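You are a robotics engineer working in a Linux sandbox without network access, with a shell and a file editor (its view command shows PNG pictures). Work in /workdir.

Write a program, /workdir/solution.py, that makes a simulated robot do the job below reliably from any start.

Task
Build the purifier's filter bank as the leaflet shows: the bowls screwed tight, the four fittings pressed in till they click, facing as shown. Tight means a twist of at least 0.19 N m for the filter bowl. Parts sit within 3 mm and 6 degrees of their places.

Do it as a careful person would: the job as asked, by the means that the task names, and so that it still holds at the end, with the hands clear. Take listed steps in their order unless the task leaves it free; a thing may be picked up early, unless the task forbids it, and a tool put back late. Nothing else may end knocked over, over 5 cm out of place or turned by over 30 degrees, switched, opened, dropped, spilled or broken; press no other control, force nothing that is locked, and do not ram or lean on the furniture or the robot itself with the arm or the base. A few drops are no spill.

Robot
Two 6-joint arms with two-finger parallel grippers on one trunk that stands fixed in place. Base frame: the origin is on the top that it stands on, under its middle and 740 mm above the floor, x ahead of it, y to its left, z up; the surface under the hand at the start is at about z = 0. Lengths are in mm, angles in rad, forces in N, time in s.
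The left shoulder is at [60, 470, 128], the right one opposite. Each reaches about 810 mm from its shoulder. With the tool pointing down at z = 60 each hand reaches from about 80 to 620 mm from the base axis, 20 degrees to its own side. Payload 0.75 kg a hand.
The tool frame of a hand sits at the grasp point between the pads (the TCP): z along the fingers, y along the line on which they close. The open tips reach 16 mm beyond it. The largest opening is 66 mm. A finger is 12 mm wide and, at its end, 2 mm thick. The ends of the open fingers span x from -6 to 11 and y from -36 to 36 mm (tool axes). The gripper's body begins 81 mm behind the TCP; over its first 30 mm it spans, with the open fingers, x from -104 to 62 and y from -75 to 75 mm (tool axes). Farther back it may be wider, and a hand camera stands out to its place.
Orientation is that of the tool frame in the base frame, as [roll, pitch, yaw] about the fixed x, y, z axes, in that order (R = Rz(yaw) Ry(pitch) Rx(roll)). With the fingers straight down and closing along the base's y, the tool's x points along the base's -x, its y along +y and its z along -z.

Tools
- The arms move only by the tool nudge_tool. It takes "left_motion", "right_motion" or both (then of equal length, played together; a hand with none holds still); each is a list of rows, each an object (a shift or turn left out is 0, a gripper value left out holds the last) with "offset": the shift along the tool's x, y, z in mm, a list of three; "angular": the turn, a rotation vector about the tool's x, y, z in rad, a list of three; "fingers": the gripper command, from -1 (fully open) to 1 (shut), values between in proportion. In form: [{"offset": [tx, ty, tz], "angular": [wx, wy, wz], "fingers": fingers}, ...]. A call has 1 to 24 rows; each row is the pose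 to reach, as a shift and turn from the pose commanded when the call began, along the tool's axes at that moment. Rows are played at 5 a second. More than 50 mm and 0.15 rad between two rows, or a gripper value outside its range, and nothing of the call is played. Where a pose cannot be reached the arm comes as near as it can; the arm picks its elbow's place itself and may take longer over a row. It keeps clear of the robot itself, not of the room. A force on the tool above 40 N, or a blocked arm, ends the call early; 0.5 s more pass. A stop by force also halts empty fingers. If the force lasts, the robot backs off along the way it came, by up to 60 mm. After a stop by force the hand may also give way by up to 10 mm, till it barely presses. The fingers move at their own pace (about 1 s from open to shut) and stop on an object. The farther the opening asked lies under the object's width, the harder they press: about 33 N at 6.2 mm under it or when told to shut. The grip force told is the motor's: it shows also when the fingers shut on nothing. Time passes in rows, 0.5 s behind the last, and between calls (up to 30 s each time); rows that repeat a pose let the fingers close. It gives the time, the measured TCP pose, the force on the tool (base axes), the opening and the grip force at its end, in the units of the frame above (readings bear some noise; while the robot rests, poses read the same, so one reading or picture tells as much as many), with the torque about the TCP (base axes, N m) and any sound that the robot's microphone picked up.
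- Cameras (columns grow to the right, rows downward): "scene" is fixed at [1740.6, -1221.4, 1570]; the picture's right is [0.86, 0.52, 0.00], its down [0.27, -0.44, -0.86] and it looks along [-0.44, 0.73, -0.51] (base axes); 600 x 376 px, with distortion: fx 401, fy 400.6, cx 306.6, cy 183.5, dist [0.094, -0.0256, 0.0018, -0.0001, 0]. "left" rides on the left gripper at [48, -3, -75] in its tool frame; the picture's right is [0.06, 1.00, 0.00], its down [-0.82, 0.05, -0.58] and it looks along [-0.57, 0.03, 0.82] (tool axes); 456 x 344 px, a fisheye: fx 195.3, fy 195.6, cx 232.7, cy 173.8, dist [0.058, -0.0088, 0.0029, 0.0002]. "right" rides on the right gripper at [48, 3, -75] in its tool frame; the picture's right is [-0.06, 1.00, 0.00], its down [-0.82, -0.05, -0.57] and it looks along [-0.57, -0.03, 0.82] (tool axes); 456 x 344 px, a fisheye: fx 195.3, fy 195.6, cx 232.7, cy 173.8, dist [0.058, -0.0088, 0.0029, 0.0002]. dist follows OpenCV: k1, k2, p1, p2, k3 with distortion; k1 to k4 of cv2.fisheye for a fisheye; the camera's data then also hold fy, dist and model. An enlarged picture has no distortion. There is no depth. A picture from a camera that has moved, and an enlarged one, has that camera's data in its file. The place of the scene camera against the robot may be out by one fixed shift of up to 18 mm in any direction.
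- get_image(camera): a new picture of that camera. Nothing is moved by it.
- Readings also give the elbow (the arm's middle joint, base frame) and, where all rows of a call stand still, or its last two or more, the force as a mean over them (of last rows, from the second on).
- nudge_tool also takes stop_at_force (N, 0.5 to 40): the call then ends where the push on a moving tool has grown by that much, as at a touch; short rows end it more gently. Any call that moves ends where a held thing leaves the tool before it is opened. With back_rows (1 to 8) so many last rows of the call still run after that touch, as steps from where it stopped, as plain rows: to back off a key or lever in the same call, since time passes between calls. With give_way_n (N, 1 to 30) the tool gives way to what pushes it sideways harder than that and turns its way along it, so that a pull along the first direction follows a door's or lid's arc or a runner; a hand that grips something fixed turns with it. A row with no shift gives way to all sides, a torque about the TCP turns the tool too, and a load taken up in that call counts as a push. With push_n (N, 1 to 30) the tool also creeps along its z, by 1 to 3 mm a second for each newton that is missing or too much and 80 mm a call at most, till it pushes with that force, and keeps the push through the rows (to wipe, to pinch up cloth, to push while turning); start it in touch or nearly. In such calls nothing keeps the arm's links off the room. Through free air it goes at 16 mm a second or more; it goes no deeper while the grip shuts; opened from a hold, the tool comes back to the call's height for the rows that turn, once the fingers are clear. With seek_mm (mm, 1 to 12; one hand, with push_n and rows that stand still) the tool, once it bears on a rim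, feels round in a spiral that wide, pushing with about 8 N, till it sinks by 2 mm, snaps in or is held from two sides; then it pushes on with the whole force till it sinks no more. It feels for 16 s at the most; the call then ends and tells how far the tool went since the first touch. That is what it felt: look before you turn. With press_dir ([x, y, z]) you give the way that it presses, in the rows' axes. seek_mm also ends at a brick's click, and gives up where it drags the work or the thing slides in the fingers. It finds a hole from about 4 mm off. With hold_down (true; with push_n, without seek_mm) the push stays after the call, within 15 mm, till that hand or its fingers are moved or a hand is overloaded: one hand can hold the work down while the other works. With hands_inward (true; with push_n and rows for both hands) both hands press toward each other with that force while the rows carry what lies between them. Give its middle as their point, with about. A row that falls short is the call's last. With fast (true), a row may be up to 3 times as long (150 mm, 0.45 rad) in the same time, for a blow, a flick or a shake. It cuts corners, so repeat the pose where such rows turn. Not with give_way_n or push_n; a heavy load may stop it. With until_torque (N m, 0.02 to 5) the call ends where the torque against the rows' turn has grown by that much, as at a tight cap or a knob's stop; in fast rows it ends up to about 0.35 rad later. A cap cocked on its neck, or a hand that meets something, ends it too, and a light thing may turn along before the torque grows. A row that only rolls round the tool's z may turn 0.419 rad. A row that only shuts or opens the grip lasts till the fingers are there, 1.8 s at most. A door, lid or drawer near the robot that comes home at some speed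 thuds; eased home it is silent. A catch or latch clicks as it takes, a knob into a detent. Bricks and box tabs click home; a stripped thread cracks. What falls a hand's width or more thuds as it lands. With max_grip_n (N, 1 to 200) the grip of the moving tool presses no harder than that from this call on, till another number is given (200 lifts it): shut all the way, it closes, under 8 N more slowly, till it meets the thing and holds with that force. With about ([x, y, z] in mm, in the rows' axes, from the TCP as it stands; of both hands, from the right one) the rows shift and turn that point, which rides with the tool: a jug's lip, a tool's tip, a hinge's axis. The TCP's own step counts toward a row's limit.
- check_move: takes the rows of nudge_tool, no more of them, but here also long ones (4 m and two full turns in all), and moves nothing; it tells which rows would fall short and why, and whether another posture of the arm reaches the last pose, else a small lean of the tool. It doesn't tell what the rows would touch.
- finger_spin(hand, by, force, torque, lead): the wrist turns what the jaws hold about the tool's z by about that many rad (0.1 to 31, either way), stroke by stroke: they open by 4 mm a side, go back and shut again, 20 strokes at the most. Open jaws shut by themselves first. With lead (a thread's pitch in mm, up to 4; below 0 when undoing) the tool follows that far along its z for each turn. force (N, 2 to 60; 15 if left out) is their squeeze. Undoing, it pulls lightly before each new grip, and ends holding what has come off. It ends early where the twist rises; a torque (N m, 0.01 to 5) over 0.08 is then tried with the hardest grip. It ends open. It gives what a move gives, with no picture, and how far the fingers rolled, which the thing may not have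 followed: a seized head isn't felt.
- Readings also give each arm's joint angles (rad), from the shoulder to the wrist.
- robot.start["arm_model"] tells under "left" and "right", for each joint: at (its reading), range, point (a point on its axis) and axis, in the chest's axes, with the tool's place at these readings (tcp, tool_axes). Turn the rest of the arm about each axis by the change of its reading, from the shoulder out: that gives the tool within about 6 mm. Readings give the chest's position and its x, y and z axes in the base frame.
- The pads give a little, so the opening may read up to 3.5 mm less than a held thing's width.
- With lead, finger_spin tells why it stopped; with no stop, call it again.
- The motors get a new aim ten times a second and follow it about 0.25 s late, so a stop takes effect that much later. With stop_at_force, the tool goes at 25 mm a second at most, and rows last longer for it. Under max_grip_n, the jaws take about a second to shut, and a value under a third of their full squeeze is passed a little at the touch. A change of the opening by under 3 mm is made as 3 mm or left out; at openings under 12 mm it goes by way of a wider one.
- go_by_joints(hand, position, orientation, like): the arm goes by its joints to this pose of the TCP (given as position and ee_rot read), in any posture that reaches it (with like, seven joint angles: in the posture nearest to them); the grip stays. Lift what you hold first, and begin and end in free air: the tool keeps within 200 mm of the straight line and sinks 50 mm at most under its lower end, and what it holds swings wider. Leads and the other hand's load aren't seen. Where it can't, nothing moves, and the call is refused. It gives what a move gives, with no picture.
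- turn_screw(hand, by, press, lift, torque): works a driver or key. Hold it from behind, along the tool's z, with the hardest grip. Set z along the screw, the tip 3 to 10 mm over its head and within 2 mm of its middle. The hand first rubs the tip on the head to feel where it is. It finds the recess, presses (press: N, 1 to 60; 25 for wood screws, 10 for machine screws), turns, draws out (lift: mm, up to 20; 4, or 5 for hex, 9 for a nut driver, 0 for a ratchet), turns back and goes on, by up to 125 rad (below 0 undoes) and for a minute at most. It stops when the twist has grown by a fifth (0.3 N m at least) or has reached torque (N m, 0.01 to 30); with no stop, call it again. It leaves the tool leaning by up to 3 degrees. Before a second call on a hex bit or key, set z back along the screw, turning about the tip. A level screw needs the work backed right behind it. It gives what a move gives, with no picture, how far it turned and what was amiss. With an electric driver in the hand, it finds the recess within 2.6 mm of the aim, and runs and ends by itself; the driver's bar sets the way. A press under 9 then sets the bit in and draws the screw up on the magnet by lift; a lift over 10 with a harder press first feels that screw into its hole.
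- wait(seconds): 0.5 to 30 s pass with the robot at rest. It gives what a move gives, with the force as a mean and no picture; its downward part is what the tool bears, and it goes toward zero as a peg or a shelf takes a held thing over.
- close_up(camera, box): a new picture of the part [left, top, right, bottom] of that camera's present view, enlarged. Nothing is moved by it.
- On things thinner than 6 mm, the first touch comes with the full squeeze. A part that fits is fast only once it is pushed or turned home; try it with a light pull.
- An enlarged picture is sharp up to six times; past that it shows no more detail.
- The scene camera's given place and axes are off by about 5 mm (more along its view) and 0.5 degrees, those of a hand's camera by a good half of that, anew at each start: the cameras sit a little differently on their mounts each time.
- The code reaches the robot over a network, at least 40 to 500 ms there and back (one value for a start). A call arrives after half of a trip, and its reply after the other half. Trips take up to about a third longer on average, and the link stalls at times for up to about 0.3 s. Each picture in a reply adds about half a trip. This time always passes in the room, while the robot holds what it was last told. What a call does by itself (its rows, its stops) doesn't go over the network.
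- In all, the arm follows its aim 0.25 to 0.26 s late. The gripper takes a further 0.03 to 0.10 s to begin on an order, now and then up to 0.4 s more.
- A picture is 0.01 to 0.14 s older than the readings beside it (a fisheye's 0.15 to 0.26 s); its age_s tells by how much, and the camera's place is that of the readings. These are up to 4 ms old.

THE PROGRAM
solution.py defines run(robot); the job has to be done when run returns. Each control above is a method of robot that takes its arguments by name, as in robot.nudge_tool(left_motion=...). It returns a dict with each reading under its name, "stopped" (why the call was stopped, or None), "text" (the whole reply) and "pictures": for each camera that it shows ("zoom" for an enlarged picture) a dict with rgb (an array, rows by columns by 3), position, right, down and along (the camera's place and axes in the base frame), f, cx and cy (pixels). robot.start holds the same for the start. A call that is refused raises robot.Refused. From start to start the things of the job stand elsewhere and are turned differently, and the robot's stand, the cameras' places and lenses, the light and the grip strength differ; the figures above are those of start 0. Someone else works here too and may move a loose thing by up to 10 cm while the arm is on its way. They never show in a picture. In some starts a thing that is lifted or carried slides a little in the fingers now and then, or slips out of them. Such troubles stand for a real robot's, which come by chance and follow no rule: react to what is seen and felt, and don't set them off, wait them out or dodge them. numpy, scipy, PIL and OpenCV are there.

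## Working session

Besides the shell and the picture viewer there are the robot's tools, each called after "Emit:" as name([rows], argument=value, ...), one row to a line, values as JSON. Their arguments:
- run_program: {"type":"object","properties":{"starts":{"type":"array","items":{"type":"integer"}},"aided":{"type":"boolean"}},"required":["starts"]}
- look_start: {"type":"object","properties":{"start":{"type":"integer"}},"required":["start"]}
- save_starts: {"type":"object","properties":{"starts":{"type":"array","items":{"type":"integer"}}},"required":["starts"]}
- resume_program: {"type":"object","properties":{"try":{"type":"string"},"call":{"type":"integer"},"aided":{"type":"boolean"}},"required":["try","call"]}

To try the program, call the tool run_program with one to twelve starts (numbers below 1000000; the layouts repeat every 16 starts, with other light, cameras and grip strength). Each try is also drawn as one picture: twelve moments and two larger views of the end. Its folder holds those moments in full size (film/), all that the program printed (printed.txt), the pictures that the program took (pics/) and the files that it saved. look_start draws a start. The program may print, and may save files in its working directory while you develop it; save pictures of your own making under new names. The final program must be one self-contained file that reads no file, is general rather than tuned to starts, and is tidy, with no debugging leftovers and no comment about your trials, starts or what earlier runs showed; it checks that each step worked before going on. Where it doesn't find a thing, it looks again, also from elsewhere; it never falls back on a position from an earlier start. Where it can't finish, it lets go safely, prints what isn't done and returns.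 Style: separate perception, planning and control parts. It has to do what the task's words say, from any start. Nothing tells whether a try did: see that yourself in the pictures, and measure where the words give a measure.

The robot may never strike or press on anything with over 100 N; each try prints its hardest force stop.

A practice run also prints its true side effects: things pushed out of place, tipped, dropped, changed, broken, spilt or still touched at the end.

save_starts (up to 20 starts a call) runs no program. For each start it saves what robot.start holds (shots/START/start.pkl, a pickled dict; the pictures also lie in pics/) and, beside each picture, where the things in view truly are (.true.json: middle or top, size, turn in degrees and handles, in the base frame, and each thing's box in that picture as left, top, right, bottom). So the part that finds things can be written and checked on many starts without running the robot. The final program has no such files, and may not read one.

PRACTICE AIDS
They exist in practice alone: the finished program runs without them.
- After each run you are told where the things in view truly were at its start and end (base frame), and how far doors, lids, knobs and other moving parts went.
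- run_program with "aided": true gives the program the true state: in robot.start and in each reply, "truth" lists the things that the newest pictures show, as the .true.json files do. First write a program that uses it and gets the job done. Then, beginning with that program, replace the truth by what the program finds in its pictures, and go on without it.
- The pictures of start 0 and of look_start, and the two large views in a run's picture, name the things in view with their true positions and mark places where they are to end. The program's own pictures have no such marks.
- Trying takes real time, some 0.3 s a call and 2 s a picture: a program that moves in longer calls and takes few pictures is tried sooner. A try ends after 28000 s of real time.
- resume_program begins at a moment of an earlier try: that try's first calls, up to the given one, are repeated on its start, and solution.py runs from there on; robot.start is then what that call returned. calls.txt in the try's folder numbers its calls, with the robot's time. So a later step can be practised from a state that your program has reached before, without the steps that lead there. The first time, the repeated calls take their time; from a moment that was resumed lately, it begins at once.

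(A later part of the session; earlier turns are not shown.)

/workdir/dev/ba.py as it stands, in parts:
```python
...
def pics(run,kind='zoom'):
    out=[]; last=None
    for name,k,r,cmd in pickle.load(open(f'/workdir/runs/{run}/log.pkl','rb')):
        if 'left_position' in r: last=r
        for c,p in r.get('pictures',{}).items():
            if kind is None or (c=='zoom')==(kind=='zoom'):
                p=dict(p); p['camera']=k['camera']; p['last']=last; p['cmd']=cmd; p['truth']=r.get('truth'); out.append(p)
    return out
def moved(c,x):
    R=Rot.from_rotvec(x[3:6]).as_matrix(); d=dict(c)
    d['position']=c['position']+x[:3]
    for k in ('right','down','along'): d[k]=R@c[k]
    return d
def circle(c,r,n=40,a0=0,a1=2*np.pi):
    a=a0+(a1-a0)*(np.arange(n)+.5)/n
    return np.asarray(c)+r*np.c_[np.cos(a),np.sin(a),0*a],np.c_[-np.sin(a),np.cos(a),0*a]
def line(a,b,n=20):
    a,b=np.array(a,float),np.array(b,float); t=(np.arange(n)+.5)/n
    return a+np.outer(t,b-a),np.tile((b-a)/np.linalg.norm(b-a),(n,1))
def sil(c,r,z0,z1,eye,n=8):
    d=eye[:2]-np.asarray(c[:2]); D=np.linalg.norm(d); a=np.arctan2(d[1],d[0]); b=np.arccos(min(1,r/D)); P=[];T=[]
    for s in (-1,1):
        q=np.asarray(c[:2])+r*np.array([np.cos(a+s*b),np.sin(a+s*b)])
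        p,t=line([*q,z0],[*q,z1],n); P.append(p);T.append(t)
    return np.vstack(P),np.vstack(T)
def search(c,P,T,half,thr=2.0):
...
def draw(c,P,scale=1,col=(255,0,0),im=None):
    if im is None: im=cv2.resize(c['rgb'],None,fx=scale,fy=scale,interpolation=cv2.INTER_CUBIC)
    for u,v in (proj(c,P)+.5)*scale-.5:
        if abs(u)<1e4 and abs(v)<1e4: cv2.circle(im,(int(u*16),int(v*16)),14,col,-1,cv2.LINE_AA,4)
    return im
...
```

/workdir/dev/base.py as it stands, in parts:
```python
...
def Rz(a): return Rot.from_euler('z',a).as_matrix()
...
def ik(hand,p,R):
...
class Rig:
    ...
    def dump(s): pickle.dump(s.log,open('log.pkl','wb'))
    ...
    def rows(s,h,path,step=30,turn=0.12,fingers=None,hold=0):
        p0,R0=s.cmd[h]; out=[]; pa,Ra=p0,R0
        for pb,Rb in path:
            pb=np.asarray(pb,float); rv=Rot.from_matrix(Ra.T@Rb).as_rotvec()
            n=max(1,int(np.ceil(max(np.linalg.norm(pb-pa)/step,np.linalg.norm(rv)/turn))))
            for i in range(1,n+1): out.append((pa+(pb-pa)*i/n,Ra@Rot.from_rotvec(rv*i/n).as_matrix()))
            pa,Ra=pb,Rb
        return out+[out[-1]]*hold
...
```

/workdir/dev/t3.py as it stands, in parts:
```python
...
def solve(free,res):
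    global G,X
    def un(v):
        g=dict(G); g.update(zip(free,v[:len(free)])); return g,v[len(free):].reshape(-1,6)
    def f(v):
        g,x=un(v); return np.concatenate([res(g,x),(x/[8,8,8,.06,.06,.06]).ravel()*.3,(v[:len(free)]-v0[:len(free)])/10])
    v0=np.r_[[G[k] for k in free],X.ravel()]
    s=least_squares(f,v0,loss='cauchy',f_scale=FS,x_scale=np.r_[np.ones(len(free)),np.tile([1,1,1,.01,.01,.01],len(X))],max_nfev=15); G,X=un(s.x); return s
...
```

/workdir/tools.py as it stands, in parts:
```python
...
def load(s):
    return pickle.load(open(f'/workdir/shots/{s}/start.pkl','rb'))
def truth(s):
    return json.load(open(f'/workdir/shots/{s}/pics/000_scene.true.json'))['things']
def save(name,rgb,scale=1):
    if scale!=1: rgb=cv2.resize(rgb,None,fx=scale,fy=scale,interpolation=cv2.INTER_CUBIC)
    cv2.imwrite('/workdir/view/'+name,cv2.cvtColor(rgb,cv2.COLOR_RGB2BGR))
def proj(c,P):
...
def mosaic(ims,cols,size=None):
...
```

```bash
cd /workdir; ls -la --time-style=full-iso runs/006_start*/{solution.py,log.pkl,film.png,pics/001*,pics/000_left.png} 2>/dev/null; cat > dev/t4.py <<'EOF'
from ba import *
np.set_printoptions(suppress=True,linewidth=200)
import sys
for run in ['006_start0','006_start2']:
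  log=pickle.load(open(f'/workdir/runs/{run}/log.pkl','rb'))
  for h in ('left','right'):
    prev=None; rows=[]
    for name,k,r,cmd in log:
        if 'left_position' not in r: continue
        if name=='nudge_tool' and h+'_motion' not in k: act=False; continue
        if name=='nudge_tool': act=True
        if name=='go_by_joints': act=False
        if not act: continue
        qc=ik(h,*cmd[h])[0]; qm=ik(h,np.array(r[h+'_position']),Rot.from_euler('xyz',r[h+'_ee_rot']).as_matrix())[0]
        rows.append((name,qc,qm,np.array(r[h+'_position'])-cmd[h][0],r[h+'_wrist_force'],r[h+'_joint angles']))
    if run=='006_start0' and h=='left':
        pq=None
        for i,(name,qc,qm,dp,f,ja) in enumerate(rows):
            if i<22 or i>56: print(name[:4],'dq',((qm-pq)*1000).round(0) if pq is not None else '','err',((qm-qc)*1000).round(0),dp.round(1),f)
            pq=qm
    E=np.array([r[2]-r[1] for r in rows if r[0]=='wait'])*1000
    print(run,h,np.percentile(E,[0,20,50,80,100],axis=0).round(0))
EOF
python3 dev/t4.py
```

```text
-rw-r--r-- 1 agent agent  1534270 1970-01-01 00:00:00.000000000 +0000 runs/006_start0/film.png
-rw-r--r-- 1 agent agent 36151168 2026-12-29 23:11:31.843802826 +0000 runs/006_start0/log.pkl
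-rw-r--r-- 1 agent agent   263067 1970-01-01 00:00:00.000000000 +0000 runs/006_start0/pics/000_left.png
-rw-r--r-- 1 agent agent     1437 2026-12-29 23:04:03.541972173 +0000 runs/006_start0/solution.py
-rw-r--r-- 1 agent agent  1580752 1970-01-01 00:00:00.000000000 +0000 runs/006_start2/film.png
-rw-r--r-- 1 agent agent 36170565 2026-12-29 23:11:26.899802618 +0000 runs/006_start2/log.pkl
-rw-r--r-- 1 agent agent   219741 1970-01-01 00:00:00.000000000 +0000 runs/006_start2/pics/000_left.png
-rw-r--r-- 1 agent agent     1437 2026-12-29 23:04:01.912934628 +0000 runs/006_start2/solution.py
nudg dq  err [-0.  4. 16. -1.  1. -6.] [-1.9  0.8 -7.4] [-3.6, 2.5, -3.0]
nudg dq [-234.  469. -315.   83.   48. -686.] err [ 1. 10. 11.  0. -3. -0.] [-0.6  1.1 -8.1] [-4.1, 4.0, -0.6]
wait dq [-0.  1. -2.  0.  1. -0.] err [ 0. 10.  9.  0. -2. -0.] [-0.5  0.9 -7.9] [-4.3, 5.7, -1.9]
nudg dq [ -39.  155. -313.  -69.  257.  589.] err [ 3.  9. 10.  4. -3. -2.] [ 1.4  1.9 -7.6] [-5.2, 6.4, -2.5]
wait dq [ 1.  1. -2. -2.  1.  0.] err [ 4. 10.  8.  2. -2. -2.] [ 1.4  1.7 -7.5] [-5.1, 4.6, -2.6]
nudg dq [ -25.  -98.  203. -222. -347.  782.] err [ 1. 48. -7.  6.  6. -2.] [  3.3  -1.3 -23.9] [4.6, -5.4, 1.9]
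wait dq [ 0. -2.  4. -1. -3.  1.] err [ 2. 46. -3.  4.  3. -1.] [  3.1  -1.2 -23.8] [4.7, -6.1, 1.3]
nudg dq [  -5.   12. -178.  234.  374. -693.] err [-4. 10.  8. -1. -1. -1.] [-1.7 -1.5 -7.5] [-4.5, 5.4, -3.2]
wait dq [ 0.  0. -1. -0.  1.  0.] err [-4. 11.  7. -1. -1. -1.] [-1.6 -1.5 -7.4] [-4.1, 4.7, -3.5]
nudg dq [ 19.  -9.  89. -36. -52. -35.] err [-3. 48. -9.  1.  7.  1.] [  1.5  -3.9 -20.8] [5.6, -6.8, 2.9]
wait dq [ 0. -1.  1.  0. -0.  0.] err [-3. 48. -9.  1.  7.  1.] [  1.5  -3.7 -20.7] [5.3, -6.4, 2.2]
nudg dq [-34.  -7. -10.  74. -14.  27.] err [ 1. 46.  6. -3.  6. -1.] [  1.1  -1.4 -24.7] [2.5, -3.5, -0.8]
wait dq [-0. -1. -0.  0. -1. -1.] err [ 1. 45.  6. -3.  5. -3.] [  1.1  -1.6 -24.2] [2.0, -3.2, -0.6]
nudg dq [-11.   8. -88.  27.  93.  36.] err [ 1.  6.  9. -4.  1. -5.] [-0.6  0.5 -5.9] [-3.8, 6.0, -4.1]
wait dq [-0. -1.  2. -0. -2. -0.] err [ 1.  5. 11. -4. -2. -5.] [-0.6  0.4 -5.7] [-4.2, 4.9, -2.6]
nudg dq [ 204. -142.  365. -264. -566.  410.] err [-2. 41.  7.  1. -1. -0.] [  1.2  -2.  -23.8] [5.9, -5.0, 2.1]
wait dq [ 1.  0. -1. -1.  2. -1.] err [-1. 41.  6.  0.  2. -1.] [  1.1  -1.8 -23.7] [4.8, -3.9, 2.0]
nudg dq [-271.   -1.   18.  316.   15. -935.] err [ 0.  8.  3. -5.  4.  4.] [-1.   0.3 -5.9] [-3.1, 4.9, -3.0]
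wait dq [-0.  1. -2.  0.  1. -0.] err [ 0. 10.  1. -5.  5.  4.] [-0.9  0.  -5.7] [-2.9, 5.4, -1.4]
nudg dq [ 175.   90. -274. -169.  310.  680.] err [-6.  6. 10.  3.  1. -4.] [-2.9 -1.  -6.6] [-4.8, 4.0, -2.8]
wait dq [ 0. -0.  0. -0. -1.  0.] err [-6.  6. 11.  3.  0. -4.] [-2.8 -1.1 -6.5] [-3.9, 4.3, -2.3]
nudg dq [ -25.   88. -145.  162.  -15.  -11.] err [ 2.  4. 16. -4.  8.  1.] [-1.9  2.7 -8.2] [-3.8, 5.3, -2.8]
nudg dq [-163.   53. -132.  391.  -56. -316.] err [ 1.  9.  9.  1.  2. -0.] [-0.3  1.9 -8.5] [-4.2, 4.3, -2.4]
nudg dq [-0.  1. -3.  0.  0. -0.] err [-2.  5. 13.  3.  0. -4.] [-2.   1.4 -7.8] [-3.5, 4.7, -0.5]
nudg dq [ 3.  7. -9. -0.  2.  4.] err [-2.  7. 11.  5.  0. -4.] [-1.4  1.2 -8.1] [-4.9, 3.9, -1.7]
nudg dq [  4.   7. -11.  -2.   7.   3.] err [-2.  9.  7.  6.  4. -5.] [-1.   1.2 -8. ] [-3.8, 4.1, -1.4]
nudg dq [ 0.  3. -2. -0. -3.  0.] err [-5.  7. 12.  7. -1. -9.] [-2.2  0.5 -8.4] [-4.8, 4.7, -2.0]
nudg dq [ 4.  6. -9. -4.  5.  5.] err [-4.  8. 10.  5.  1. -7.] [-2.   0.6 -8.7] [-4.6, 4.6, -2.3]
nudg dq [  5.  11. -18.  -3.   7.   6.] err [ -7.   7.  11.   7.   2. -11.] [-3.3 -0.2 -8.4] [-3.8, 3.4, -2.4]
nudg dq [  8.  13. -21.  -4.   8.   9.] err [ -7.   8.   9.   7.   3. -11.] [-3.2 -0.5 -8.3] [-4.9, 4.5, -2.2]
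nudg dq [ 11.  11. -17.  -6.   4.  14.] err [-4.  6. 12.  5. -0. -7.] [-2.4  0.5 -8. ] [-4.0, 4.5, -2.1]
nudg dq [  7.  15. -23.  -3.  10.   8.] err [-5.  8. 10.  6.  3. -8.] [-2.6  0.1 -8.3] [-3.9, 3.1, -2.2]
nudg dq [-0.  0. -1.  1.  1. -2.] err [-2. 13.  0.  5.  6. -7.] [-0.4  0.1 -8.2] [-1.7, 1.3, 1.2]
nudg dq [-0. -0.  2. -0. -1.  0.] err [ 1. 18. -6.  4.  8. -3.] [ 1.5  0.2 -8.5] [1.7, -0.9, 1.3]
nudg dq [-2.  0.  8.  0. -1. -2.] err [ 2. 23. -6.  2.  9. -1.] [  1.6   0.3 -11.7] [2.3, -2.9, 2.7]
nudg dq [-3. -1. 14.  2. -3. -3.] err [ 5. 33. -8.  1. 12.  2.] [  3.1   1.  -16.5] [3.6, -3.8, 0.9]
nudg dq [-9. -1. 23.  2. -9. -9.] err [ 4. 44. -4. -1.  9.  3.] [  2.6   0.4 -24. ] [5.4, -4.9, 1.6]
nudg dq [ -9. -10.  18.   7.  -8. -12.] err [ 3. 46. -4.  1.  8.  0.] [  2.7  -0.2 -24.7] [5.3, -4.2, 2.1]
nudg dq [ -7. -12.  17.   4.  -5.  -9.] err [ 4. 47. -6.  0.  9.  1.] [  3.   -0.1 -24.2] [5.3, -5.5, 1.7]
nudg dq [ -9. -13.  18.   5.  -6.  -9.] err [ 3. 46. -5.  1.  9.  2.] [  2.6  -0.4 -23.6] [5.3, -5.3, 0.5]
nudg dq [-0. -5.  7.  0. -3. -1.] err [-1. 46. -6.  3.  8. -2.] [  1.6  -1.6 -23.3] [5.8, -5.4, 0.8]
nudg dq [ 1. -6.  9. -0. -3.  1.] err [-3. 45. -4.  4.  8. -5.] [  0.7  -2.  -23.1] [3.8, -6.1, 1.4]
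nudg dq [ 2. -3.  7.  1. -3.  1.] err [-4. 47. -5.  7.  7. -8.] [  0.9  -2.3 -23.9] [5.2, -4.9, 0.8]
nudg dq [ 1. -3.  4. -0. -1.  1.] err [ -6.  49.  -9.   9.   9. -11.] [  0.5  -3.4 -23.6] [4.8, -5.7, 1.9]
nudg dq [ 4. -7. 11. -5. -5.  6.] err [-5. 47. -5.  6.  7. -8.] [  0.3  -3.  -24. ] [4.0, -5.3, 0.8]
nudg dq [  8. -15.  19.  -4.  -4.  10.] err [-5. 45. -5.  6.  9. -8.] [  0.3  -2.5 -22.9] [5.0, -6.1, 1.8]
nudg dq [  6. -13.  20.  -3.  -8.   8.] err [-6. 45. -4.  7.  7. -9.] [  0.  -3. -23.] [4.4, -3.9, 0.9]
nudg dq [ 10. -15.  18.  -8.  -3.  14.] err [-4. 43. -4.  4.  9. -6.] [  0.1  -2.2 -21.9] [4.2, -5.0, 0.5]
nudg dq [  9. -14.  22.  -4.  -8.   9.] err [-3. 42.  0.  5.  6. -7.] [  0.3  -1.3 -22.3] [4.2, -4.0, 2.1]
nudg dq [ 0. -0. -0. -0.  1.  0.] err [ 1. 36.  7.  3.  5. -3.] [  0.3   0.8 -22.1] [2.4, -2.1, -0.7]
nudg dq [-1. -1. -0. -0. -1. -0.] err [ 3. 30. 14.  1.  2.  1.] [  0.2   2.5 -21.4] [-1.0, 2.2, -2.7]
nudg dq [-5. -0. -4.  4. -1. -7.] err [ 1. 25. 17.  3. -1. -3.] [ -0.7   2.3 -19.7] [-0.9, 2.1, -1.9]
nudg dq [ -6.   0. -19.   3.   4.  -8.] err [ 1. 15. 13.  2. -2. -2.] [ -0.3   1.8 -12.8] [-3.3, 3.1, -2.2]
nudg dq [ -6.   3. -16.   3.   5.  -7.] err [ 3.  5. 16.  1. -3.  0.] [-0.4  3.  -8.6] [-3.9, 4.2, -2.7]
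nudg dq [ -9.  16. -25.   5.  11. -11.] err [ 1.  8.  9.  2.  2. -2.] [-0.5  2.  -8.4] [-3.4, 4.2, -2.3]
nudg dq [ -8.  11. -14.   5.   2. -10.] err [ 1.  6. 15.  3. -3. -3.] [-0.6  2.4 -8.7] [-2.3, 5.0, -1.7]
nudg dq [ -7.  15. -20.   3.   6.  -7.] err [ 2.  7. 14.  2. -3. -1.] [-0.2  2.3 -9.1] [-3.7, 4.5, -2.2]
nudg dq [ -0.   1. -10.   0.   9.  -0.] err [ 2.  8. 10.  2. -0. -1.] [ 0.   1.9 -8.4] [-3.7, 3.9, -1.6]
nudg dq [ 0.  0. -3. -1.  4.  1.] err [ 2.  9. 13.  1. -2.  0.] [-0.2  2.  -9.9] [-3.7, 4.9, -2.2]
nudg dq [ 0. -0. -3.  0.  6. -1.] err [ 2.  9. 16.  2. -2. -1.] [ -0.4   2.5 -11.1] [-2.8, 4.3, -3.1]
nudg dq [-0.  1. -5. -0.  6.  1.] err [ 2. 11. 16.  1. -2.  0.] [ -0.5   2.4 -12.1] [-3.4, 4.4, -1.9]
nudg dq [ 0.  0. -5. -0.  7.  0.] err [ 2. 11. 18.  1. -2.  1.] [ -0.6   2.6 -12.9] [-3.0, 3.1, -3.4]
nudg dq [  0.  -0. -16.  -0.  16.   0.] err [ 2. 12. 17.  1. -2.  1.] [ -0.4   2.4 -13. ] [-3.2, 4.3, -2.9]
nudg dq [ -0.   1. -18.   1.  20.  -2.] err [ 2. 13. 15.  2.  1. -1.] [ -0.4   2.2 -13. ] [-3.6, 3.8, -3.0]
nudg dq [  0.   0. -17.  -1.  15.   1.] err [ 2. 14. 14.  1. -0.  0.] [  0.    1.7 -12.8] [-1.8, 2.9, -1.5]
nudg dq [  0.  -0. -17.  -0.  18.   0.] err [ 2. 13. 13.  1.  0.  1.] [  0.1   1.7 -12.5] [-2.3, 3.3, -3.2]
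nudg dq [-0.  1. -1.  0.  1. -0.] err [ 2. 14.  5.  1.  8.  0.] [  0.1   1.5 -10.3] [0.3, 0.7, 0.1]
nudg dq [-1. -1.  3.  0. -8. -1.] err [ 1. 13.  2.  2.  7. -0.] [ 0.4  0.8 -8.6] [1.1, -2.3, 2.5]
nudg dq [ 0.  0.  1. -0. -5.  0.] err [ 1. 14. -4.  1.  8. -0.] [ 1.   0.3 -6.7] [2.3, -0.9, 1.8]
nudg dq [ -0.   1.  13.   0. -12.  -0.] err [ 1. 14. -3.  2.  9. -1.] [ 0.7  0.4 -7.2] [1.7, -2.6, 2.3]
nudg dq [ -0.  -0.  15.   0. -15.  -0.] err [ 1. 13. -4.  2. 11. -1.] [ 0.5  0.5 -6.6] [1.2, -2.3, 2.1]
nudg dq [ -1.   2.   9.   0. -14.  -1.] err [  0.  14. -11.   2.  13.  -2.] [ 0.8 -0.3 -4.8] [1.1, -1.4, 1.6]
nudg dq [  0.  -1.  23.  -0. -20.   0.] err [ 0. 12. -3.  2.  9. -1.] [ 0.2  0.5 -6.1] [2.1, -0.7, 3.2]
nudg dq [ -1.   1.  10.   0. -14.  -1.] err [-0. 12. -7.  2. 11. -2.] [ 0.4 -0.1 -4.4] [1.7, -1.3, 1.9]
wait dq [-0.  0.  4.  1. -2. -2.] err [-1. 12. -3.  3.  9. -4.] [ 0.1  0.2 -5.9] [1.7, -1.3, 1.3]
wait dq [ 0.  1.  2. -1. -0.  2.] err [-0. 13. -1.  2.  8. -2.] [ 0.   0.5 -7.4] [-0.1, -0.5, 0.9]
nudg dq [ 947. -515.  222.   -4.  796.  105.] err [-5.  9. 18. -1. -4. -0.] [ 0.  -1.8 -8. ] [-1.8, 0.6, -4.1]
006_start0 left [[-6. -0. -9. -7. -8. -6.]
 [-3.  5. -3. -4. -2. -4.]
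 [ 1. 14.  5. -0.  3. -1.]
 [ 3. 44. 15.  3.  6.  3.]
 [ 6. 48. 22.  6. 12.  7.]]
006_start0 right [[ -6.  -4.  -2.  -8. -12. -10.]
 [ -3.   5.   4.  -4.  -8.  -3.]
 [ -1.  11.   9.   1.  -0.   0.]
 [  2.  38.  17.   4.   3.   3.]
 [  5.  46.  26.   8.   8.  10.]]
006_start2 left [[ -8.  -4.  -2. -12. -16. -13.]
 [ -2.   2.   1.  -3.  -9.  -4.]
 [  0.  11.  11.  -1.  -1.   1.]
 [  2.  41.  25.   2.   3.   5.]
 [  7.  48.  38.   8.  12.  14.]]
006_start2 right [[ -4.   4.  -1.  -5. -11. -10.]
 [ -2.   6.   2.  -3.  -3.  -3.]
 [ -1.  19.  10.  -1.  -0.  -0.]
 [  2.  43.  15.   2.   3.   4.]
 [  4.  50.  20.   6.   9.   9.]]
```

```bash
cd /workdir
cat > dev/vis0.py <<'EOF'
from ba import *
from scipy.ndimage import maximum_filter
SX=-17.; PX=46.1
SOCK=np.array([[SX,k*82.,40] for k in (-1,0,1)]); PORT=np.array([[PX,y,38.2] for y in (-123,-41,41,123)])
def head_edges(e):
    L=[]
    for c in SOCK:
        a=np.arctan2(e[1]-c[1],e[0]-c[0]); x,y=c[:2]
        L+=[circle(c,32.8,20,a-1,a+1),circle(c,27.55,40),circle([x,y,47],3.75,10),sil(c,5.54,38,44,e,3)]
    for c in PORT: L+=[circle(c,4.87,20),circle(c,10.35,16)]
    L+=[line([SX+79.5,-135,24],[SX+79.5,135,24],40)]
    return np.vstack([l[0] for l in L]),np.vstack([l[1] for l in L])
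def rectify(c,z,x0,x1,y0,y1,step=1.):
    X,Y=np.meshgrid(np.arange(x0,x1,step),np.arange(y0,y1,step),indexing='ij'); P=np.c_[X.ravel(),Y.ravel(),np.full(X.size,z)]
    uv=proj(c,P); uv[(P-c['position'])@c['along']<5]=-99; uv=uv.reshape(*X.shape,2).astype(np.float32)
    g=cv2.GaussianBlur(c['rgb'].astype(np.float32),(0,0),0.8)
    H,W=g.shape[:2]; ok=(uv[...,0]>0)&(uv[...,0]<W-1)&(uv[...,1]>0)&(uv[...,1]<H-1)
    return cv2.remap(g,uv[...,0],uv[...,1],cv2.INTER_LINEAR,borderMode=cv2.BORDER_REPLICATE),ok
def radial(gx,gy,r,w):
    n=int(r+3*w+1); x,y=np.meshgrid(np.arange(-n,n+1),np.arange(-n,n+1),indexing='ij'); d=np.hypot(x,y)+1e-6
    k=np.exp(-0.5*((d-r)/w)**2); k/=k.sum()
    return cv2.filter2D(gx,-1,(k*x/d).astype(np.float32))+cv2.filter2D(gy,-1,(k*y/d).astype(np.float32))
def acquire(c):
    x0,y0=280,-280
    im,ok=rectify(c,39,x0,700,y0,280); g=cv2.GaussianBlur(np.log(im.min(2)+30),(0,0),1)
    gx,gy=np.gradient(g); m=np.hypot(gx,gy); gx,gy=gx*ok/(m+0.015),gy*ok/(m+0.015)
    white=cv2.blur(((im.min(2)>0.72*im.max(2))&(im.min(2)>90)).astype(np.float32),(15,15))
    ring=np.max([radial(gx,gy,26.5*s,1.3)-0.5*radial(gx,gy,34*s,1.3) for s in (.92,1,1.08)],0)*white
    hole=np.clip(radial(gx,gy,5,1),0,1)*white
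    rm,hm=maximum_filter(ring,13),maximum_filter(hole,13)
    best=(-1,); X,Y=np.meshgrid(np.arange(70,320,2),np.arange(160,400,2),indexing='ij')
    for a in np.radians(np.arange(-30,31,2)):
        for s in (.92,1,1.08):
            off=np.round(np.vstack([SOCK,PORT])@Rz(a).T*s).astype(int)
            S=sum((rm if i<3 else hm)[X+o[0],Y+o[1]] for i,o in enumerate(off))
            i=np.unravel_index(S.argmax(),S.shape)
            if S[i]>best[0]: best=(S[i],off[:,:2]+[X[i],Y[i]])
    out=[]
    for i,(x,y) in enumerate(best[1]):
        M=(ring if i<3 else hole)[x-6:x+7,y-6:y+7]; j=np.unravel_index(M.argmax(),M.shape)
        if M[j]>0.3: out.append((np.vstack([SOCK,PORT])[i],proj(c,[x0+x-6+j[0],y0+y-6+j[1],39])[0]))
    return best[0],out
def fit(c,H,R,x,halves=(8,5,3),prior=[10,10,10,.08,.08,.08]):
    x0=x.copy()
    for half in halves:
        m=moved(c,x); P,T=head_edges(R.T@(m['position']-H)); P=P@R.T+H; T=T@R.T
        q,n,ok,_=search(m,P,T,half)
        s=least_squares(lambda x:np.r_[((proj(moved(c,x),P[ok])-q[ok])*n[ok]).sum(1),(x-x0)/prior*.5],x,loss='cauchy',f_scale=half/6,x_scale=[1,1,1,.01,.01,.01],max_nfev=10); x=s.x
    return x,(abs(s.fun[:-6])<0.7).sum(),ok.sum(),s.jac.T@s.jac
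EOF
cat > dev/t5.py <<'EOF'
from vis0 import *
np.set_printoptions(suppress=True,linewidth=200)
out={}
for run in ['006_start0','006_start2']:
    C=pics(run); hd=truth(int(run[-1]))[0]; H=np.array(hd['centre'])*[1,1,0]; R=Rz(np.radians(hd['yaw']-90)); ims=[]; res=[]
    for i,c in enumerate(C):
        sc,pts=acquire(c)
        x=least_squares(lambda x:np.r_[np.concatenate([proj(moved(c,x),R@p+H)[0]-uv for p,uv in pts]),x/[8,8,8,.06,.06,.06]*2],np.zeros(6),loss='soft_l1',f_scale=2,x_scale=[1,1,1,.01,.01,.01]).x if pts else np.zeros(6)
        x,ni,nt,I=fit(c,H,R,x); res.append((x,ni,nt,I))
        print(i,c['camera'],round(sc,2),len(pts),ni,nt,x[:3].round(1),np.degrees(x[3:]).round(1))
        m=moved(c,x); ims.append(draw(m,head_edges(R.T@(m['position']-H))[0]@R.T+H))
    out[run]=res
    save(run+'.png',mosaic(ims[::2],7,(260,260)))
pickle.dump(out,open('/tmp/t5.pkl','wb'))
EOF
time python3 dev/t5.py | awk 'NR%3==0'
```

```text
Traceback (most recent call last):
  File "/workdir/dev/t5.py", line 7, in <module>
    sc,pts=acquire(c)
           ~~~~~~~^^^
  File "/workdir/dev/vis0.py", line 35, in acquire
    S=sum((rm if i<3 else hm)[X+o[0],Y+o[1]] for i,o in enumerate(off))
  File "/workdir/dev/vis0.py", line 35, in <genexpr>
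    S=sum((rm if i<3 else hm)[X+o[0],Y+o[1]] for i,o in enumerate(off))
          ~~~~~~~~~~~~~~~~~~~^^^^^^^^^^^^^^^
IndexError: index 420 is out of bounds for axis 0 with size 420

real	0m0.556s
user	0m0.774s
sys	0m0.087s
```

View /workdir/view/006_start2.png

```text
The path /workdir/view/006_start2.png does not exist. Please provide a valid path.
```

```bash
cd /workdir; sed -i 's/rectify(c,39,x0,700,y0,280)/rectify(c,39,x0,740,y0,290)/' dev/vis0.py; time python3 dev/t5.py | awk 'NR%3==0'
```

```text
2 left 5.54 7 285 406 [-2.5 -8.1 -6.8] [ 3.  -2.4  1.3]
5 left 4.36 6 223 327 [-0.8 -8.2 -5.6] [ 2.7 -3.3  1.9]
8 left 5.11 6 227 365 [ 1.  -8.1 -7. ] [ 1.7 -3.4  1. ]
11 left 4.01 4 155 286 [  3.  -92.8  -0.7] [ 2.8 -2.5  2.1]
14 left 5.82 7 266 404 [ 1.6 -7.5 -6.1] [ 2.  -3.7  0.9]
17 left 5.06 7 266 342 [-1.1 -9.8 -5.5] [ 1.8 -2.7  1.6]
20 left 4.66 7 236 309 [-1.3 -9.9 -5.6] [ 1.7 -2.8  1.5]
23 left 5.69 7 290 400 [-2.3 -8.1 -6.3] [ 2.7 -3.2  1.8]
26 left 4.39 7 258 381 [-1.4 -8.7 -7.8] [ 3.2 -1.1 -0.1]
29 right 3.63 4 152 241 [  0.  -84.7   5.9] [ 1.3 -2.2  1.5]
32 right 6.15 7 249 400 [ 0.7 -2.   5.4] [ 1.6 -1.1  1.8]
35 right 5.68 7 232 358 [-7.2 -0.7  4.3] [ 1.2 -2.   2.5]
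38 right 5.91 7 210 402 [-5.   0.6  5.4] [ 0.7 -1.7  2.1]
41 right 5.82 7 191 388 [ 0.2 -0.8  6.5] [ 1.1 -0.6  2.1]
44 right 4.89 6 231 351 [-0.9 -2.2  5.1] [ 1.1 -1.6  1.8]
47 right 5.79 7 227 375 [-7.5  0.5  4.8] [ 1.7 -2.   1.8]
50 right 3.31 4 161 315 [ 0.  -0.3  8.5] [ 0.7 -0.6  2.7]
53 right 5.78 7 228 399 [-5.3 -1.3  4.3] [ 0.9 -1.4  3. ]
0 left 6.13 7 264 410 [-3.4  1.8  8.8] [ 3.9  0.9 -3.8]
3 left 4.5 6 215 375 [-6.6  7.6  2. ] [ 3.5 -1.8 -4.1]
6 left 5.57 7 269 410 [-6.4  5.2  4.1] [ 4.  -1.6 -3.9]
9 left 4.14 5 244 338 [-3.6  6.6 -0.7] [ 4.4 -2.6 -4.2]
12 left 2.52 4 65 200 [-8.1 17.1 11.4] [ 2.7 -5.1 -8. ]
15 left 3.42 4 157 255 [ -1.5 -70.2   4.3] [ 3.  -1.3 -4.5]
18 left 5.58 7 269 407 [-8.9  0.1  3.3] [ 3.8 -0.8 -3.7]
21 left 5.56 7 267 389 [-7.7  1.2  3.5] [ 4.6 -0.6 -3.5]
24 left 5.17 7 248 380 [-8.5  4.4  0.9] [ 3.7 -1.9 -3.9]
27 left 5.24 7 283 386 [-8.9  4.   1.2] [ 3.8 -1.9 -3.9]
30 right 5.6 6 238 397 [ 0.5 -3.2 -1.5] [ 2.8  2.3 -2.3]
33 right 5.41 7 306 405 [ 1.7 -0.9  0.7] [ 2.1  2.  -2.1]
36 right 4.28 6 270 365 [ 0.8 -4.9 -3.6] [ 2.6  2.3 -2.1]
39 right 5.72 7 263 401 [ 0.6 -5.1 -1.5] [ 2.4  2.4 -2.4]
42 right 5.14 6 243 393 [ 0.7 -4.  -1. ] [ 2.7  2.4 -1.8]
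45 right 5.09 7 280 344 [ 2.7 -0.9 -1.7] [ 2.3  1.6 -2.4]
48 right 5.29 7 277 365 [ 2.3 -0.9 -1.6] [ 2.3  1.6 -2.2]
51 right 6.1 7 288 408 [ 1.3 -1.9 -2.2] [ 2.5  1.9 -2.6]
54 right 4.62 5 258 335 [ 0.6 -3.3 -2.3] [ 2.4  2.1 -1.9]
real	0m27.591s
user	0m38.986s
sys	0m0.723s
```

View /workdir/view/006_start2.png

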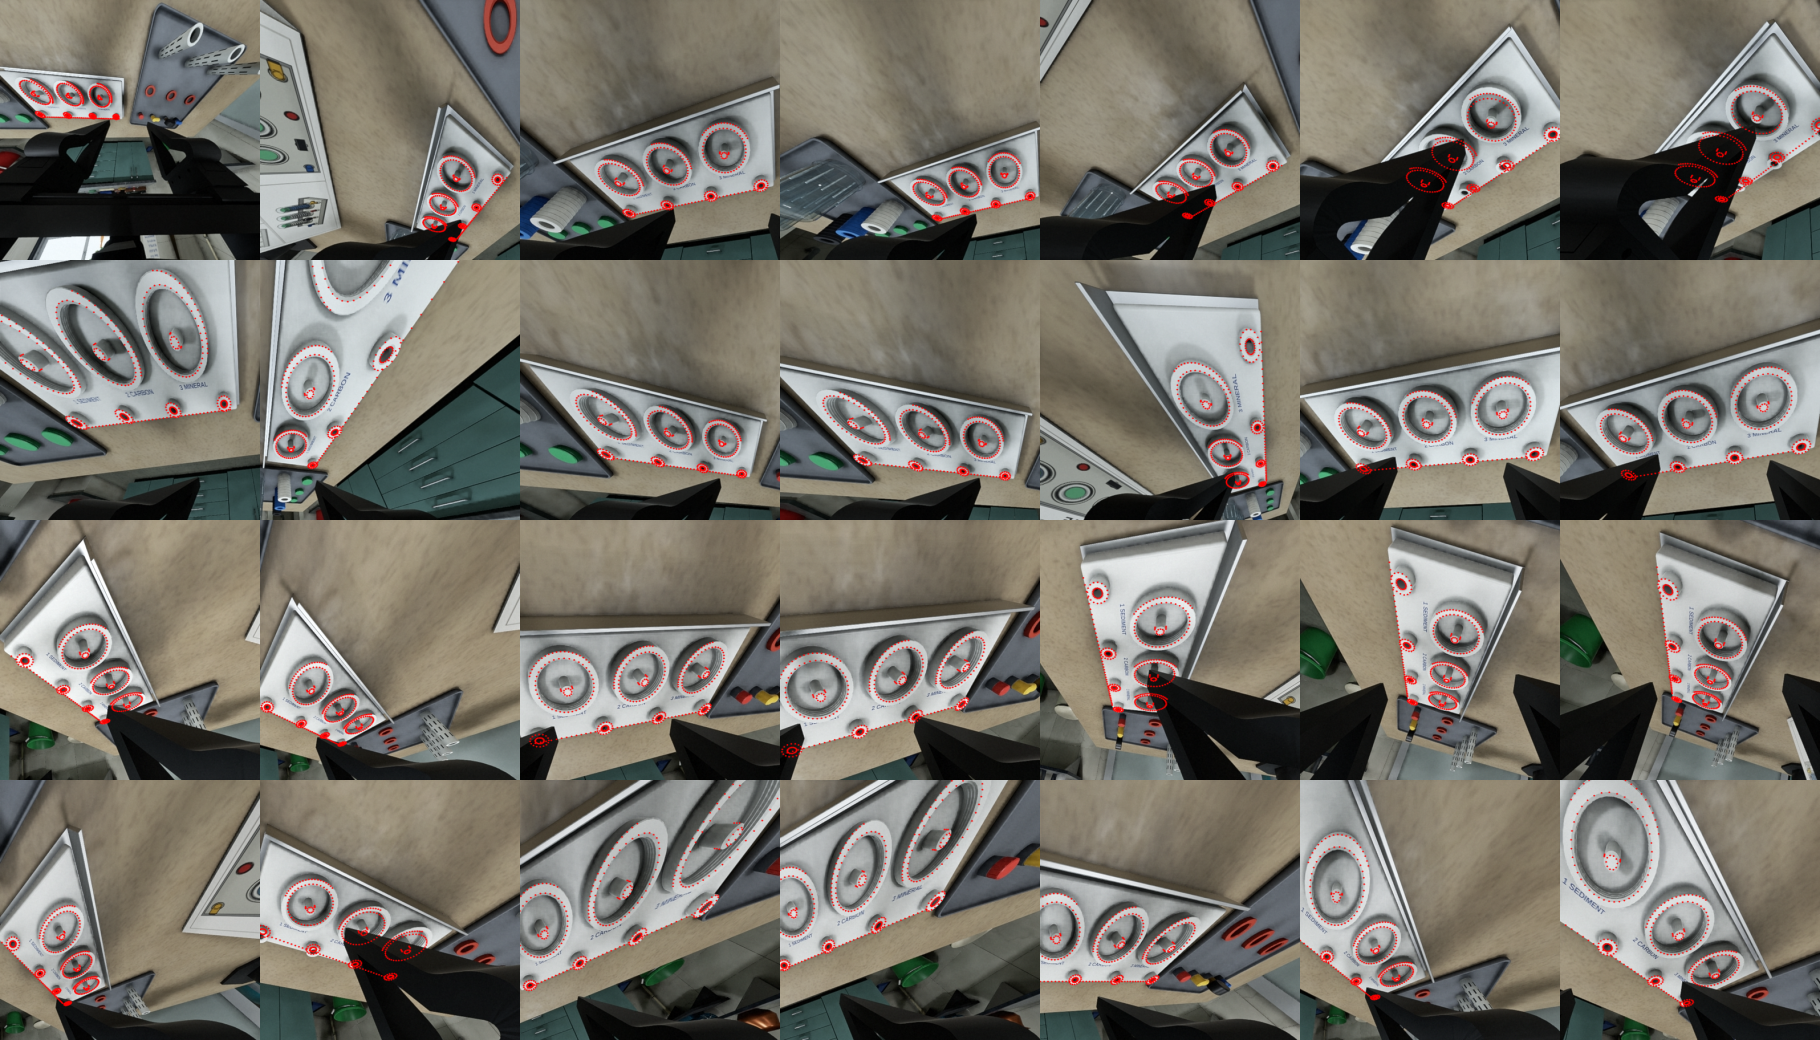

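```bash
cd /workdir; cat > dev/t6.py <<'EOF'
from vis0 import *
np.set_printoptions(suppress=True,linewidth=200,precision=2)
fits=pickle.load(open('/tmp/t5.pkl','rb'))
def fk(h,q):
    R1=Rz(q[0]); R2=R1@Ry(q[1]); e=SH[h]+R2@[60,0,300]; R3=R2@Ry(q[2]); w=e+R3@[0,0,300]
    R4=R3@Rz(q[3]); R5=R4@Ry(q[4]); R6=R5@Rz(q[5]); t=w+R6@[0,0,200]
    axes=np.array([[0,0,1],R1[:,1],R1[:,1],R3[:,2],R4[:,1],R5[:,2]]); pts=np.array([SH[h],SH[h],e,w,w,w])
    return t,R6,axes,pts
def grav(h,q):
    t,R,ax,pt=fk(h,q); e,w=pt[2],pt[3]
    ms=[(0.8,SH[h]+(e-SH[h])*.68,2),(0.6,e+(w-e)*.5,3),(0.3,w-(w-e)*.13,4),(0.9,w+R@[-12,0,105],6)]
    tau=np.zeros(6)
    for m,c,n in ms:
        for j in range(n): tau[j]+=ax[j]@np.cross(c-pt[j],[0,0,-9.81*m])/1000
    return tau
def cols(h,q,cam):
    t,R,ax,pt=fk(h,q); return np.array([np.r_[np.cross(a,cam-p),a] for a,p in zip(ax,pt)]).T,R
for run in fits:
  C=pics(run)
  for h in ('left','right'):
    D=[]
    for c,(x,ni,nt,I) in zip(C,fits[run]):
        if c['camera']!=h or ni<200 or np.linalg.norm(x[:3])>25: continue
        L=c['last']; q=ik(h,np.array(L[h+'_position']),Rot.from_euler('xyz',L[h+'_ee_rot']).as_matrix())[0]; qc=ik(h,*c['cmd'][h])[0]
        J,R=cols(h,q,c['position']); D.append((x,J,R,grav(h,q),q-qc,c['position'],q,I))
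    print(run,h,len(D))
    def A(d,terms):
        x,J,R,tau,err,p,q,I=d; o=[]
        if 'off' in terms: o.append(J*0.05)
        if 'cam' in terms: o.append(np.block([[R*3,np.zeros((3,3))],[np.zeros((3,3)),R*.006]]))
        if 'head' in terms: o.append(np.array([[1,0,0,0,0,0],[0,1,0,0,0,0],np.r_[np.cross([0,0,1],p-[450,0,0]),0,0,1]*.01]).T)
        if 'base' in terms: o.append(np.array([np.r_[e*5,0,0,0] for e in np.eye(3)]+[np.r_[np.cross(e,p-SH[h]),e]*.02 for e in np.eye(3)[:2]]).T)
        if 'grav' in terms: o.append((J*tau*[0,.01,.01,.03,.03,.03])[:,1:])
        if 'err' in terms: o.append(J*(err-[0,.027,.005,0,0,0])*.5)
        if 'scale' in terms: o.append(J*(q-np.mean([d[6] for d in D],0))*.02)
        return np.hstack(o)
    W=1/np.array([.5,.5,.5,.003,.003,.003])
    for terms in (['off','head'],['off','cam','head'],['off','cam','head','base'],['off','cam','head','grav'],['off','cam','head','grav','base'],['off','cam','head','grav','base','err'],['off','cam','head','grav','base','scale']):
        M=np.vstack([A(d,terms)*W[:,None] for d in D]); y=np.concatenate([d[0]*W for d in D])
        th=np.linalg.solve(M.T@M+np.eye(M.shape[1]),M.T@y); r=(y-M@th).reshape(-1,6)/W
        print('  ',terms,r[:,:3].std(0),np.degrees(r[:,3:].std(0)),'off',np.degrees(th[:6]*.05))
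        if len(terms)>=5 and 'scale' not in terms: print('        ',th[6:])
EOF
python3 dev/t6.py
```

```text
006_start0 left 20
   ['off', 'head'] [0.74 1.07 0.34] [0.07 0.15 0.13] off [-1.67  1.1  -0.58  4.5  -0.46 -2.72]
   ['off', 'cam', 'head'] [0.32 0.23 0.38] [0.05 0.08 0.04] off [-1.74  0.76 -0.71  4.7   0.27 -2.72]
   ['off', 'cam', 'head', 'base'] [0.31 0.16 0.3 ] [0.05 0.09 0.03] off [-1.56  0.37 -0.37  4.51  0.18 -2.8 ]
   ['off', 'cam', 'head', 'grav'] [0.31 0.23 0.3 ] [0.04 0.09 0.03] off [-1.76  0.54 -1.94  4.72  0.23 -2.73]
   ['off', 'cam', 'head', 'grav', 'base'] [0.31 0.16 0.27] [0.04 0.09 0.03] off [-1.58  0.07 -1.26  4.58  0.2  -2.8 ]
         [-0.09  0.29  1.27  0.66 -0.62 -0.16  0.03 -0.11  0.2   0.14 -0.57 -0.07  0.35  0.08  0.03  0.29 -0.2  -0.17 -0.06]
   ['off', 'cam', 'head', 'grav', 'base', 'err'] [0.3  0.15 0.26] [0.04 0.09 0.03] off [-1.58  0.06 -1.46  4.57  0.23 -2.79]
         [-0.1   0.29  1.24  0.66 -0.61 -0.16  0.03 -0.11  0.2   0.13 -0.56 -0.11  0.38  0.11  0.03  0.35 -0.19 -0.17 -0.02 -0.06 -0.02 -0.06 -0.09  0.    0.02]
   ['off', 'cam', 'head', 'grav', 'base', 'scale'] [0.31 0.15 0.26] [0.05 0.08 0.03] off [-1.58  0.11 -1.23  4.52  0.1  -2.79]
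006_start0 right 23
   ['off', 'head'] [3.1  1.49 0.99] [0.21 0.47 0.16] off [ 0.45 -1.56  1.42 -0.05 -2.01 -1.3 ]
   ['off', 'cam', 'head'] [1.44 0.62 0.47] [0.18 0.38 0.07] off [ 0.69 -0.   -0.02 -0.49 -1.84 -1.08]
   ['off', 'cam', 'head', 'base'] [1.4  0.63 0.52] [0.17 0.38 0.06] off [ 0.81  0.19 -0.05 -0.73 -2.05 -1.12]
   ['off', 'cam', 'head', 'grav'] [1.42 0.63 0.46] [0.19 0.38 0.06] off [ 0.69 -0.29 -0.11 -0.46 -1.85 -1.07]
   ['off', 'cam', 'head', 'grav', 'base'] [1.39 0.63 0.52] [0.18 0.37 0.06] off [ 0.82 -0.15 -0.64 -0.76 -1.96 -1.1 ]
         [ 1.87 -0.75 -1.88 -1.19 -0.73  0.02 -0.05 -0.06  0.05 -0.23 -0.28  0.45  0.23  0.21  0.06  0.26 -0.06 -0.23 -0.2 ]
   ['off', 'cam', 'head', 'grav', 'base', 'err'] [1.37 0.66 0.51] [0.18 0.38 0.06] off [ 0.82 -0.1  -0.62 -0.76 -2.   -1.1 ]
         [ 1.86 -0.76 -1.86 -1.16 -0.73  0.02 -0.05 -0.06  0.05 -0.26 -0.29  0.48  0.22  0.22  0.05  0.26 -0.08 -0.17 -0.21 -0.1  -0.02 -0.16  0.03 -0.2  -0.15]
   ['off', 'cam', 'head', 'grav', 'base', 'scale'] [1.36 0.65 0.41] [0.16 0.38 0.06] off [ 0.87  0.1  -0.1  -0.81 -1.71 -1.04]
006_start2 left 21
   ['off', 'head'] [3.9  3.12 1.76] [0.2  0.36 0.15] off [-0.95  0.21 -0.97  2.87  1.99  4.  ]
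   ['off', 'cam', 'head'] [0.94 0.68 1.21] [0.17 0.38 0.07] off [-1.06  0.62 -0.93  3.1   1.23  2.44]
   ['off', 'cam', 'head', 'base'] [0.88 0.65 1.03] [0.25 0.36 0.08] off [-1.2   1.99 -0.34  2.53  0.99  2.43]
   ['off', 'cam', 'head', 'grav'] [0.96 0.67 1.18] [0.18 0.36 0.07] off [-1.07  0.51 -2.33  3.18  1.49  2.41]
   ['off', 'cam', 'head', 'grav', 'base'] [0.9  0.66 0.99] [0.26 0.33 0.09] off [-1.21  2.16 -1.85  2.6   1.35  2.38]
         [ 2.66  0.69 -2.16 -0.97  1.41  0.03  0.18  0.07 -1.17  0.88  0.33  0.08 -0.6  -1.61 -0.    0.56 -0.2  -0.77  0.36]
   ['off', 'cam', 'head', 'grav', 'base', 'err'] [0.89 0.68 0.97] [0.25 0.32 0.08] off [-1.24  1.89 -1.63  2.54  1.47  2.26]
         [ 2.73  0.65 -2.1  -0.99  1.49  0.02  0.2   0.08 -1.32  1.    0.38 -0.03 -0.53 -1.65  0.02  0.5  -0.21 -0.85  0.31 -0.21  0.02  0.01 -0.15  0.41  0.24]
   ['off', 'cam', 'head', 'grav', 'base', 'scale'] [0.78 0.68 0.96] [0.24 0.35 0.08] off [-1.22  0.31 -0.46  2.59  0.99  2.35]
006_start2 right 26
   ['off', 'head'] [0.43 1.14 0.47] [0.13 0.23 0.11] off [-0.94  0.46 -0.51  2.45  0.18  1.65]
   ['off', 'cam', 'head'] [0.35 0.33 0.41] [0.07 0.1  0.05] off [-1.09  0.14 -0.26  2.48  0.46  1.24]
   ['off', 'cam', 'head', 'base'] [0.33 0.31 0.41] [0.07 0.1  0.05] off [-1.11  0.51 -0.25  2.49  0.35  1.21]
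   ['off', 'cam', 'head', 'grav'] [0.33 0.31 0.39] [0.07 0.1  0.05] off [-1.09 -0.13 -0.92  2.46  0.68  1.31]
   ['off', 'cam', 'head', 'grav', 'base'] [0.32 0.3  0.4 ] [0.08 0.1  0.05] off [-1.09  0.3  -1.    2.45  0.6   1.27]
         [ 0.73  0.28  0.56 -0.81 -0.71  0.03 -0.    0.01 -0.11 -0.    0.04  0.19  0.23 -0.25  0.03  0.31 -0.01 -0.28 -0.09]
   ['off', 'cam', 'head', 'grav', 'base', 'err'] [0.32 0.3  0.39] [0.08 0.1  0.05] off [-1.09  0.32 -1.02  2.46  0.6   1.27]
         [ 0.72  0.28  0.55 -0.81 -0.71  0.03  0.    0.01 -0.1   0.    0.04  0.18  0.23 -0.26  0.03  0.32 -0.   -0.28 -0.1   0.02 -0.   -0.   -0.09 -0.01  0.04]
   ['off', 'cam', 'head', 'grav', 'base', 'scale'] [0.27 0.26 0.39] [0.07 0.08 0.05] off [-1.07 -1.59 -0.28  2.38  0.67  1.25]
```

```bash
cd /workdir
cat > dev/t7.py <<'EOF'
from ba import *
exec(open('/workdir/dev/t6.py').read().split('for run in fits')[0].split("'rb'))")[1])
np.set_printoptions(suppress=True,linewidth=200,precision=1)
print({s:(load(s)['arm_model']['left']['point'][1],load(s)['arm_model']['right']['point'][1],load(s)['chest position']) for s in (0,3,7,12)})
for run in ['006_start0','006_start2']:
  log=pickle.load(open(f'/workdir/runs/{run}/log.pkl','rb'))
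  for h in ('left','right'):
    rows=[];pq=None;dev=[]
    for name,k,r,cmd in log:
        if 'left_position' not in r: continue
        if name=='nudge_tool': act=h+'_motion' in k
        if name=='go_by_joints': act=False
        if not act or name!='nudge_tool': continue
        qc=ik(h,*cmd[h])[0]; qm=ik(h,np.array(r[h+'_position']),Rot.from_euler('xyz',r[h+'_ee_rot']).as_matrix())[0]
        ja=np.delete(r[h+'_joint angles'],2)*([-1,1,1,-1,1,-1] if h=='left' else 1); dev.append(ja-qm)
        n=len(k[h+'_motion'])
        if pq is not None: rows.append((qm-pq,qm-qc,grav(h,qm),n))
        pq=qm
    print(run,h,'joint read - ik',np.mean(dev,0)*1000,np.std(dev,0)*1000)
    dq,e,tau,n=[np.array([r[i] for r in rows]) for i in range(4)]
    for j in range(6):
        m=(abs(dq[:,j])>0.006)&(n<=5); s=np.sign(dq[m,j]); t=tau[m,j]
        A=np.c_[s*0+1,s,t-t.mean()]; x=np.linalg.lstsq(A,e[m,j]*1000,rcond=None)[0]
        print('   ',j,m.sum(),'bias,side,grav',x,'res',(e[m,j]*1000-A@x).std().round(1),'tau',t.mean().round(2),t.std().round(2))
EOF
python3 dev/t7.py
```

```text
{0: ([60.0, 470.0, 0.0], [60.0, -470.0, 0.0], [0.1, 0.1, 127.9]), 3: ([60.0, 470.0, 0.0], [60.0, -470.0, 0.0], [-0.0, -0.1, 128.1]), 7: ([60.0, 470.0, 0.0], [60.0, -470.0, 0.0], [0.0, -0.0, 127.9]), 12: ([60.0, 470.0, 0.0], [60.0, -470.0, 0.0], [0.0, 0.1, 128.0])}
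006_start0 left joint read - ik [-0.1  2.2 -2.5 -0.   1.   0.7] [0.6 0.8 1.3 1.  1.2 1.1]
    0 28 bias,side,grav [-0.8 -3.4  0. ] res 1.4 tau 0.0 0.0
    1 30 bias,side,grav [ 25.5 -18.8  -1.4] res 2.3 tau 8.54 0.44
    2 48 bias,side,grav [ 4.1 -8.2  9.2] res 4.0 tau 4.74 0.12
    3 15 bias,side,grav [ 0.4 -2.6 12.6] res 2.0 tau 0.01 0.15
    4 36 bias,side,grav [ 3.7 -3.8  4.3] res 2.8 tau 0.45 0.12
    5 31 bias,side,grav [-2.9 -3.5 87.7] res 2.2 tau 0.0 0.01
006_start0 right joint read - ik [-0.   2.2 -2.   0.1  0.6 -0.8] [0.7 0.8 1.  1.1 1.1 1.3]
    0 28 bias,side,grav [ 0.  -3.1  0. ] res 1.3 tau 0.0 0.0
    1 20 bias,side,grav [ 21.  -20.1   2.2] res 2.6 tau 7.85 0.69
    2 42 bias,side,grav [  8.7  -7.6 -13. ] res 2.8 tau 4.68 0.11
    3 17 bias,side,grav [ 0.4 -2.2 15.1] res 2.4 tau 0.08 0.13
    4 30 bias,side,grav [ 0.5 -3.6 14.2] res 2.6 tau 0.4 0.15
    5 32 bias,side,grav [-0.3 -2.9  4.9] res 2.1 tau -0.0 0.01
006_start2 left joint read - ik [ 0.1  2.3 -2.5  0.1  0.8  0.5] [0.6 0.8 1.3 1.  1.3 1.1]
    0 20 bias,side,grav [-0.5 -2.7  0. ] res 1.0 tau 0.0 0.0
    1 25 bias,side,grav [ 23.5 -21.    2.2] res 2.8 tau 9.33 0.33
    2 54 bias,side,grav [ 12.2  -9.3 -10.2] res 3.8 tau 4.75 0.11
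    3 10 bias,side,grav [-0.6 -2.3 18. ] res 1.7 tau -0.12 0.09
    4 41 bias,side,grav [-1.6 -5.   9. ] res 3.3 tau 0.45 0.11
    5 26 bias,side,grav [  -0.    -3.6 -107.3] res 2.1 tau -0.0 0.0
006_start2 right joint read - ik [ 0.   2.7 -2.9 -0.1  1.  -0.7] [0.6 1.  1.7 1.2 1.5 1.2]
    0 21 bias,side,grav [-0.8 -2.8  0. ] res 1.2 tau 0.0 0.0
    1 23 bias,side,grav [ 25.2 -22.3   1.5] res 4.2 tau 9.92 0.58
    2 53 bias,side,grav [11.8 -7.2 40.1] res 5.9 tau 4.77 0.05
    3 14 bias,side,grav [-0.7 -1.5  5.9] res 2.3 tau 0.04 0.23
    4 48 bias,side,grav [ -1.7  -2.6 -26.5] res 3.9 tau 0.49 0.06
    5 24 bias,side,grav [-2.5 -3.7 83.3] res 3.0 tau 0.0 0.02
```

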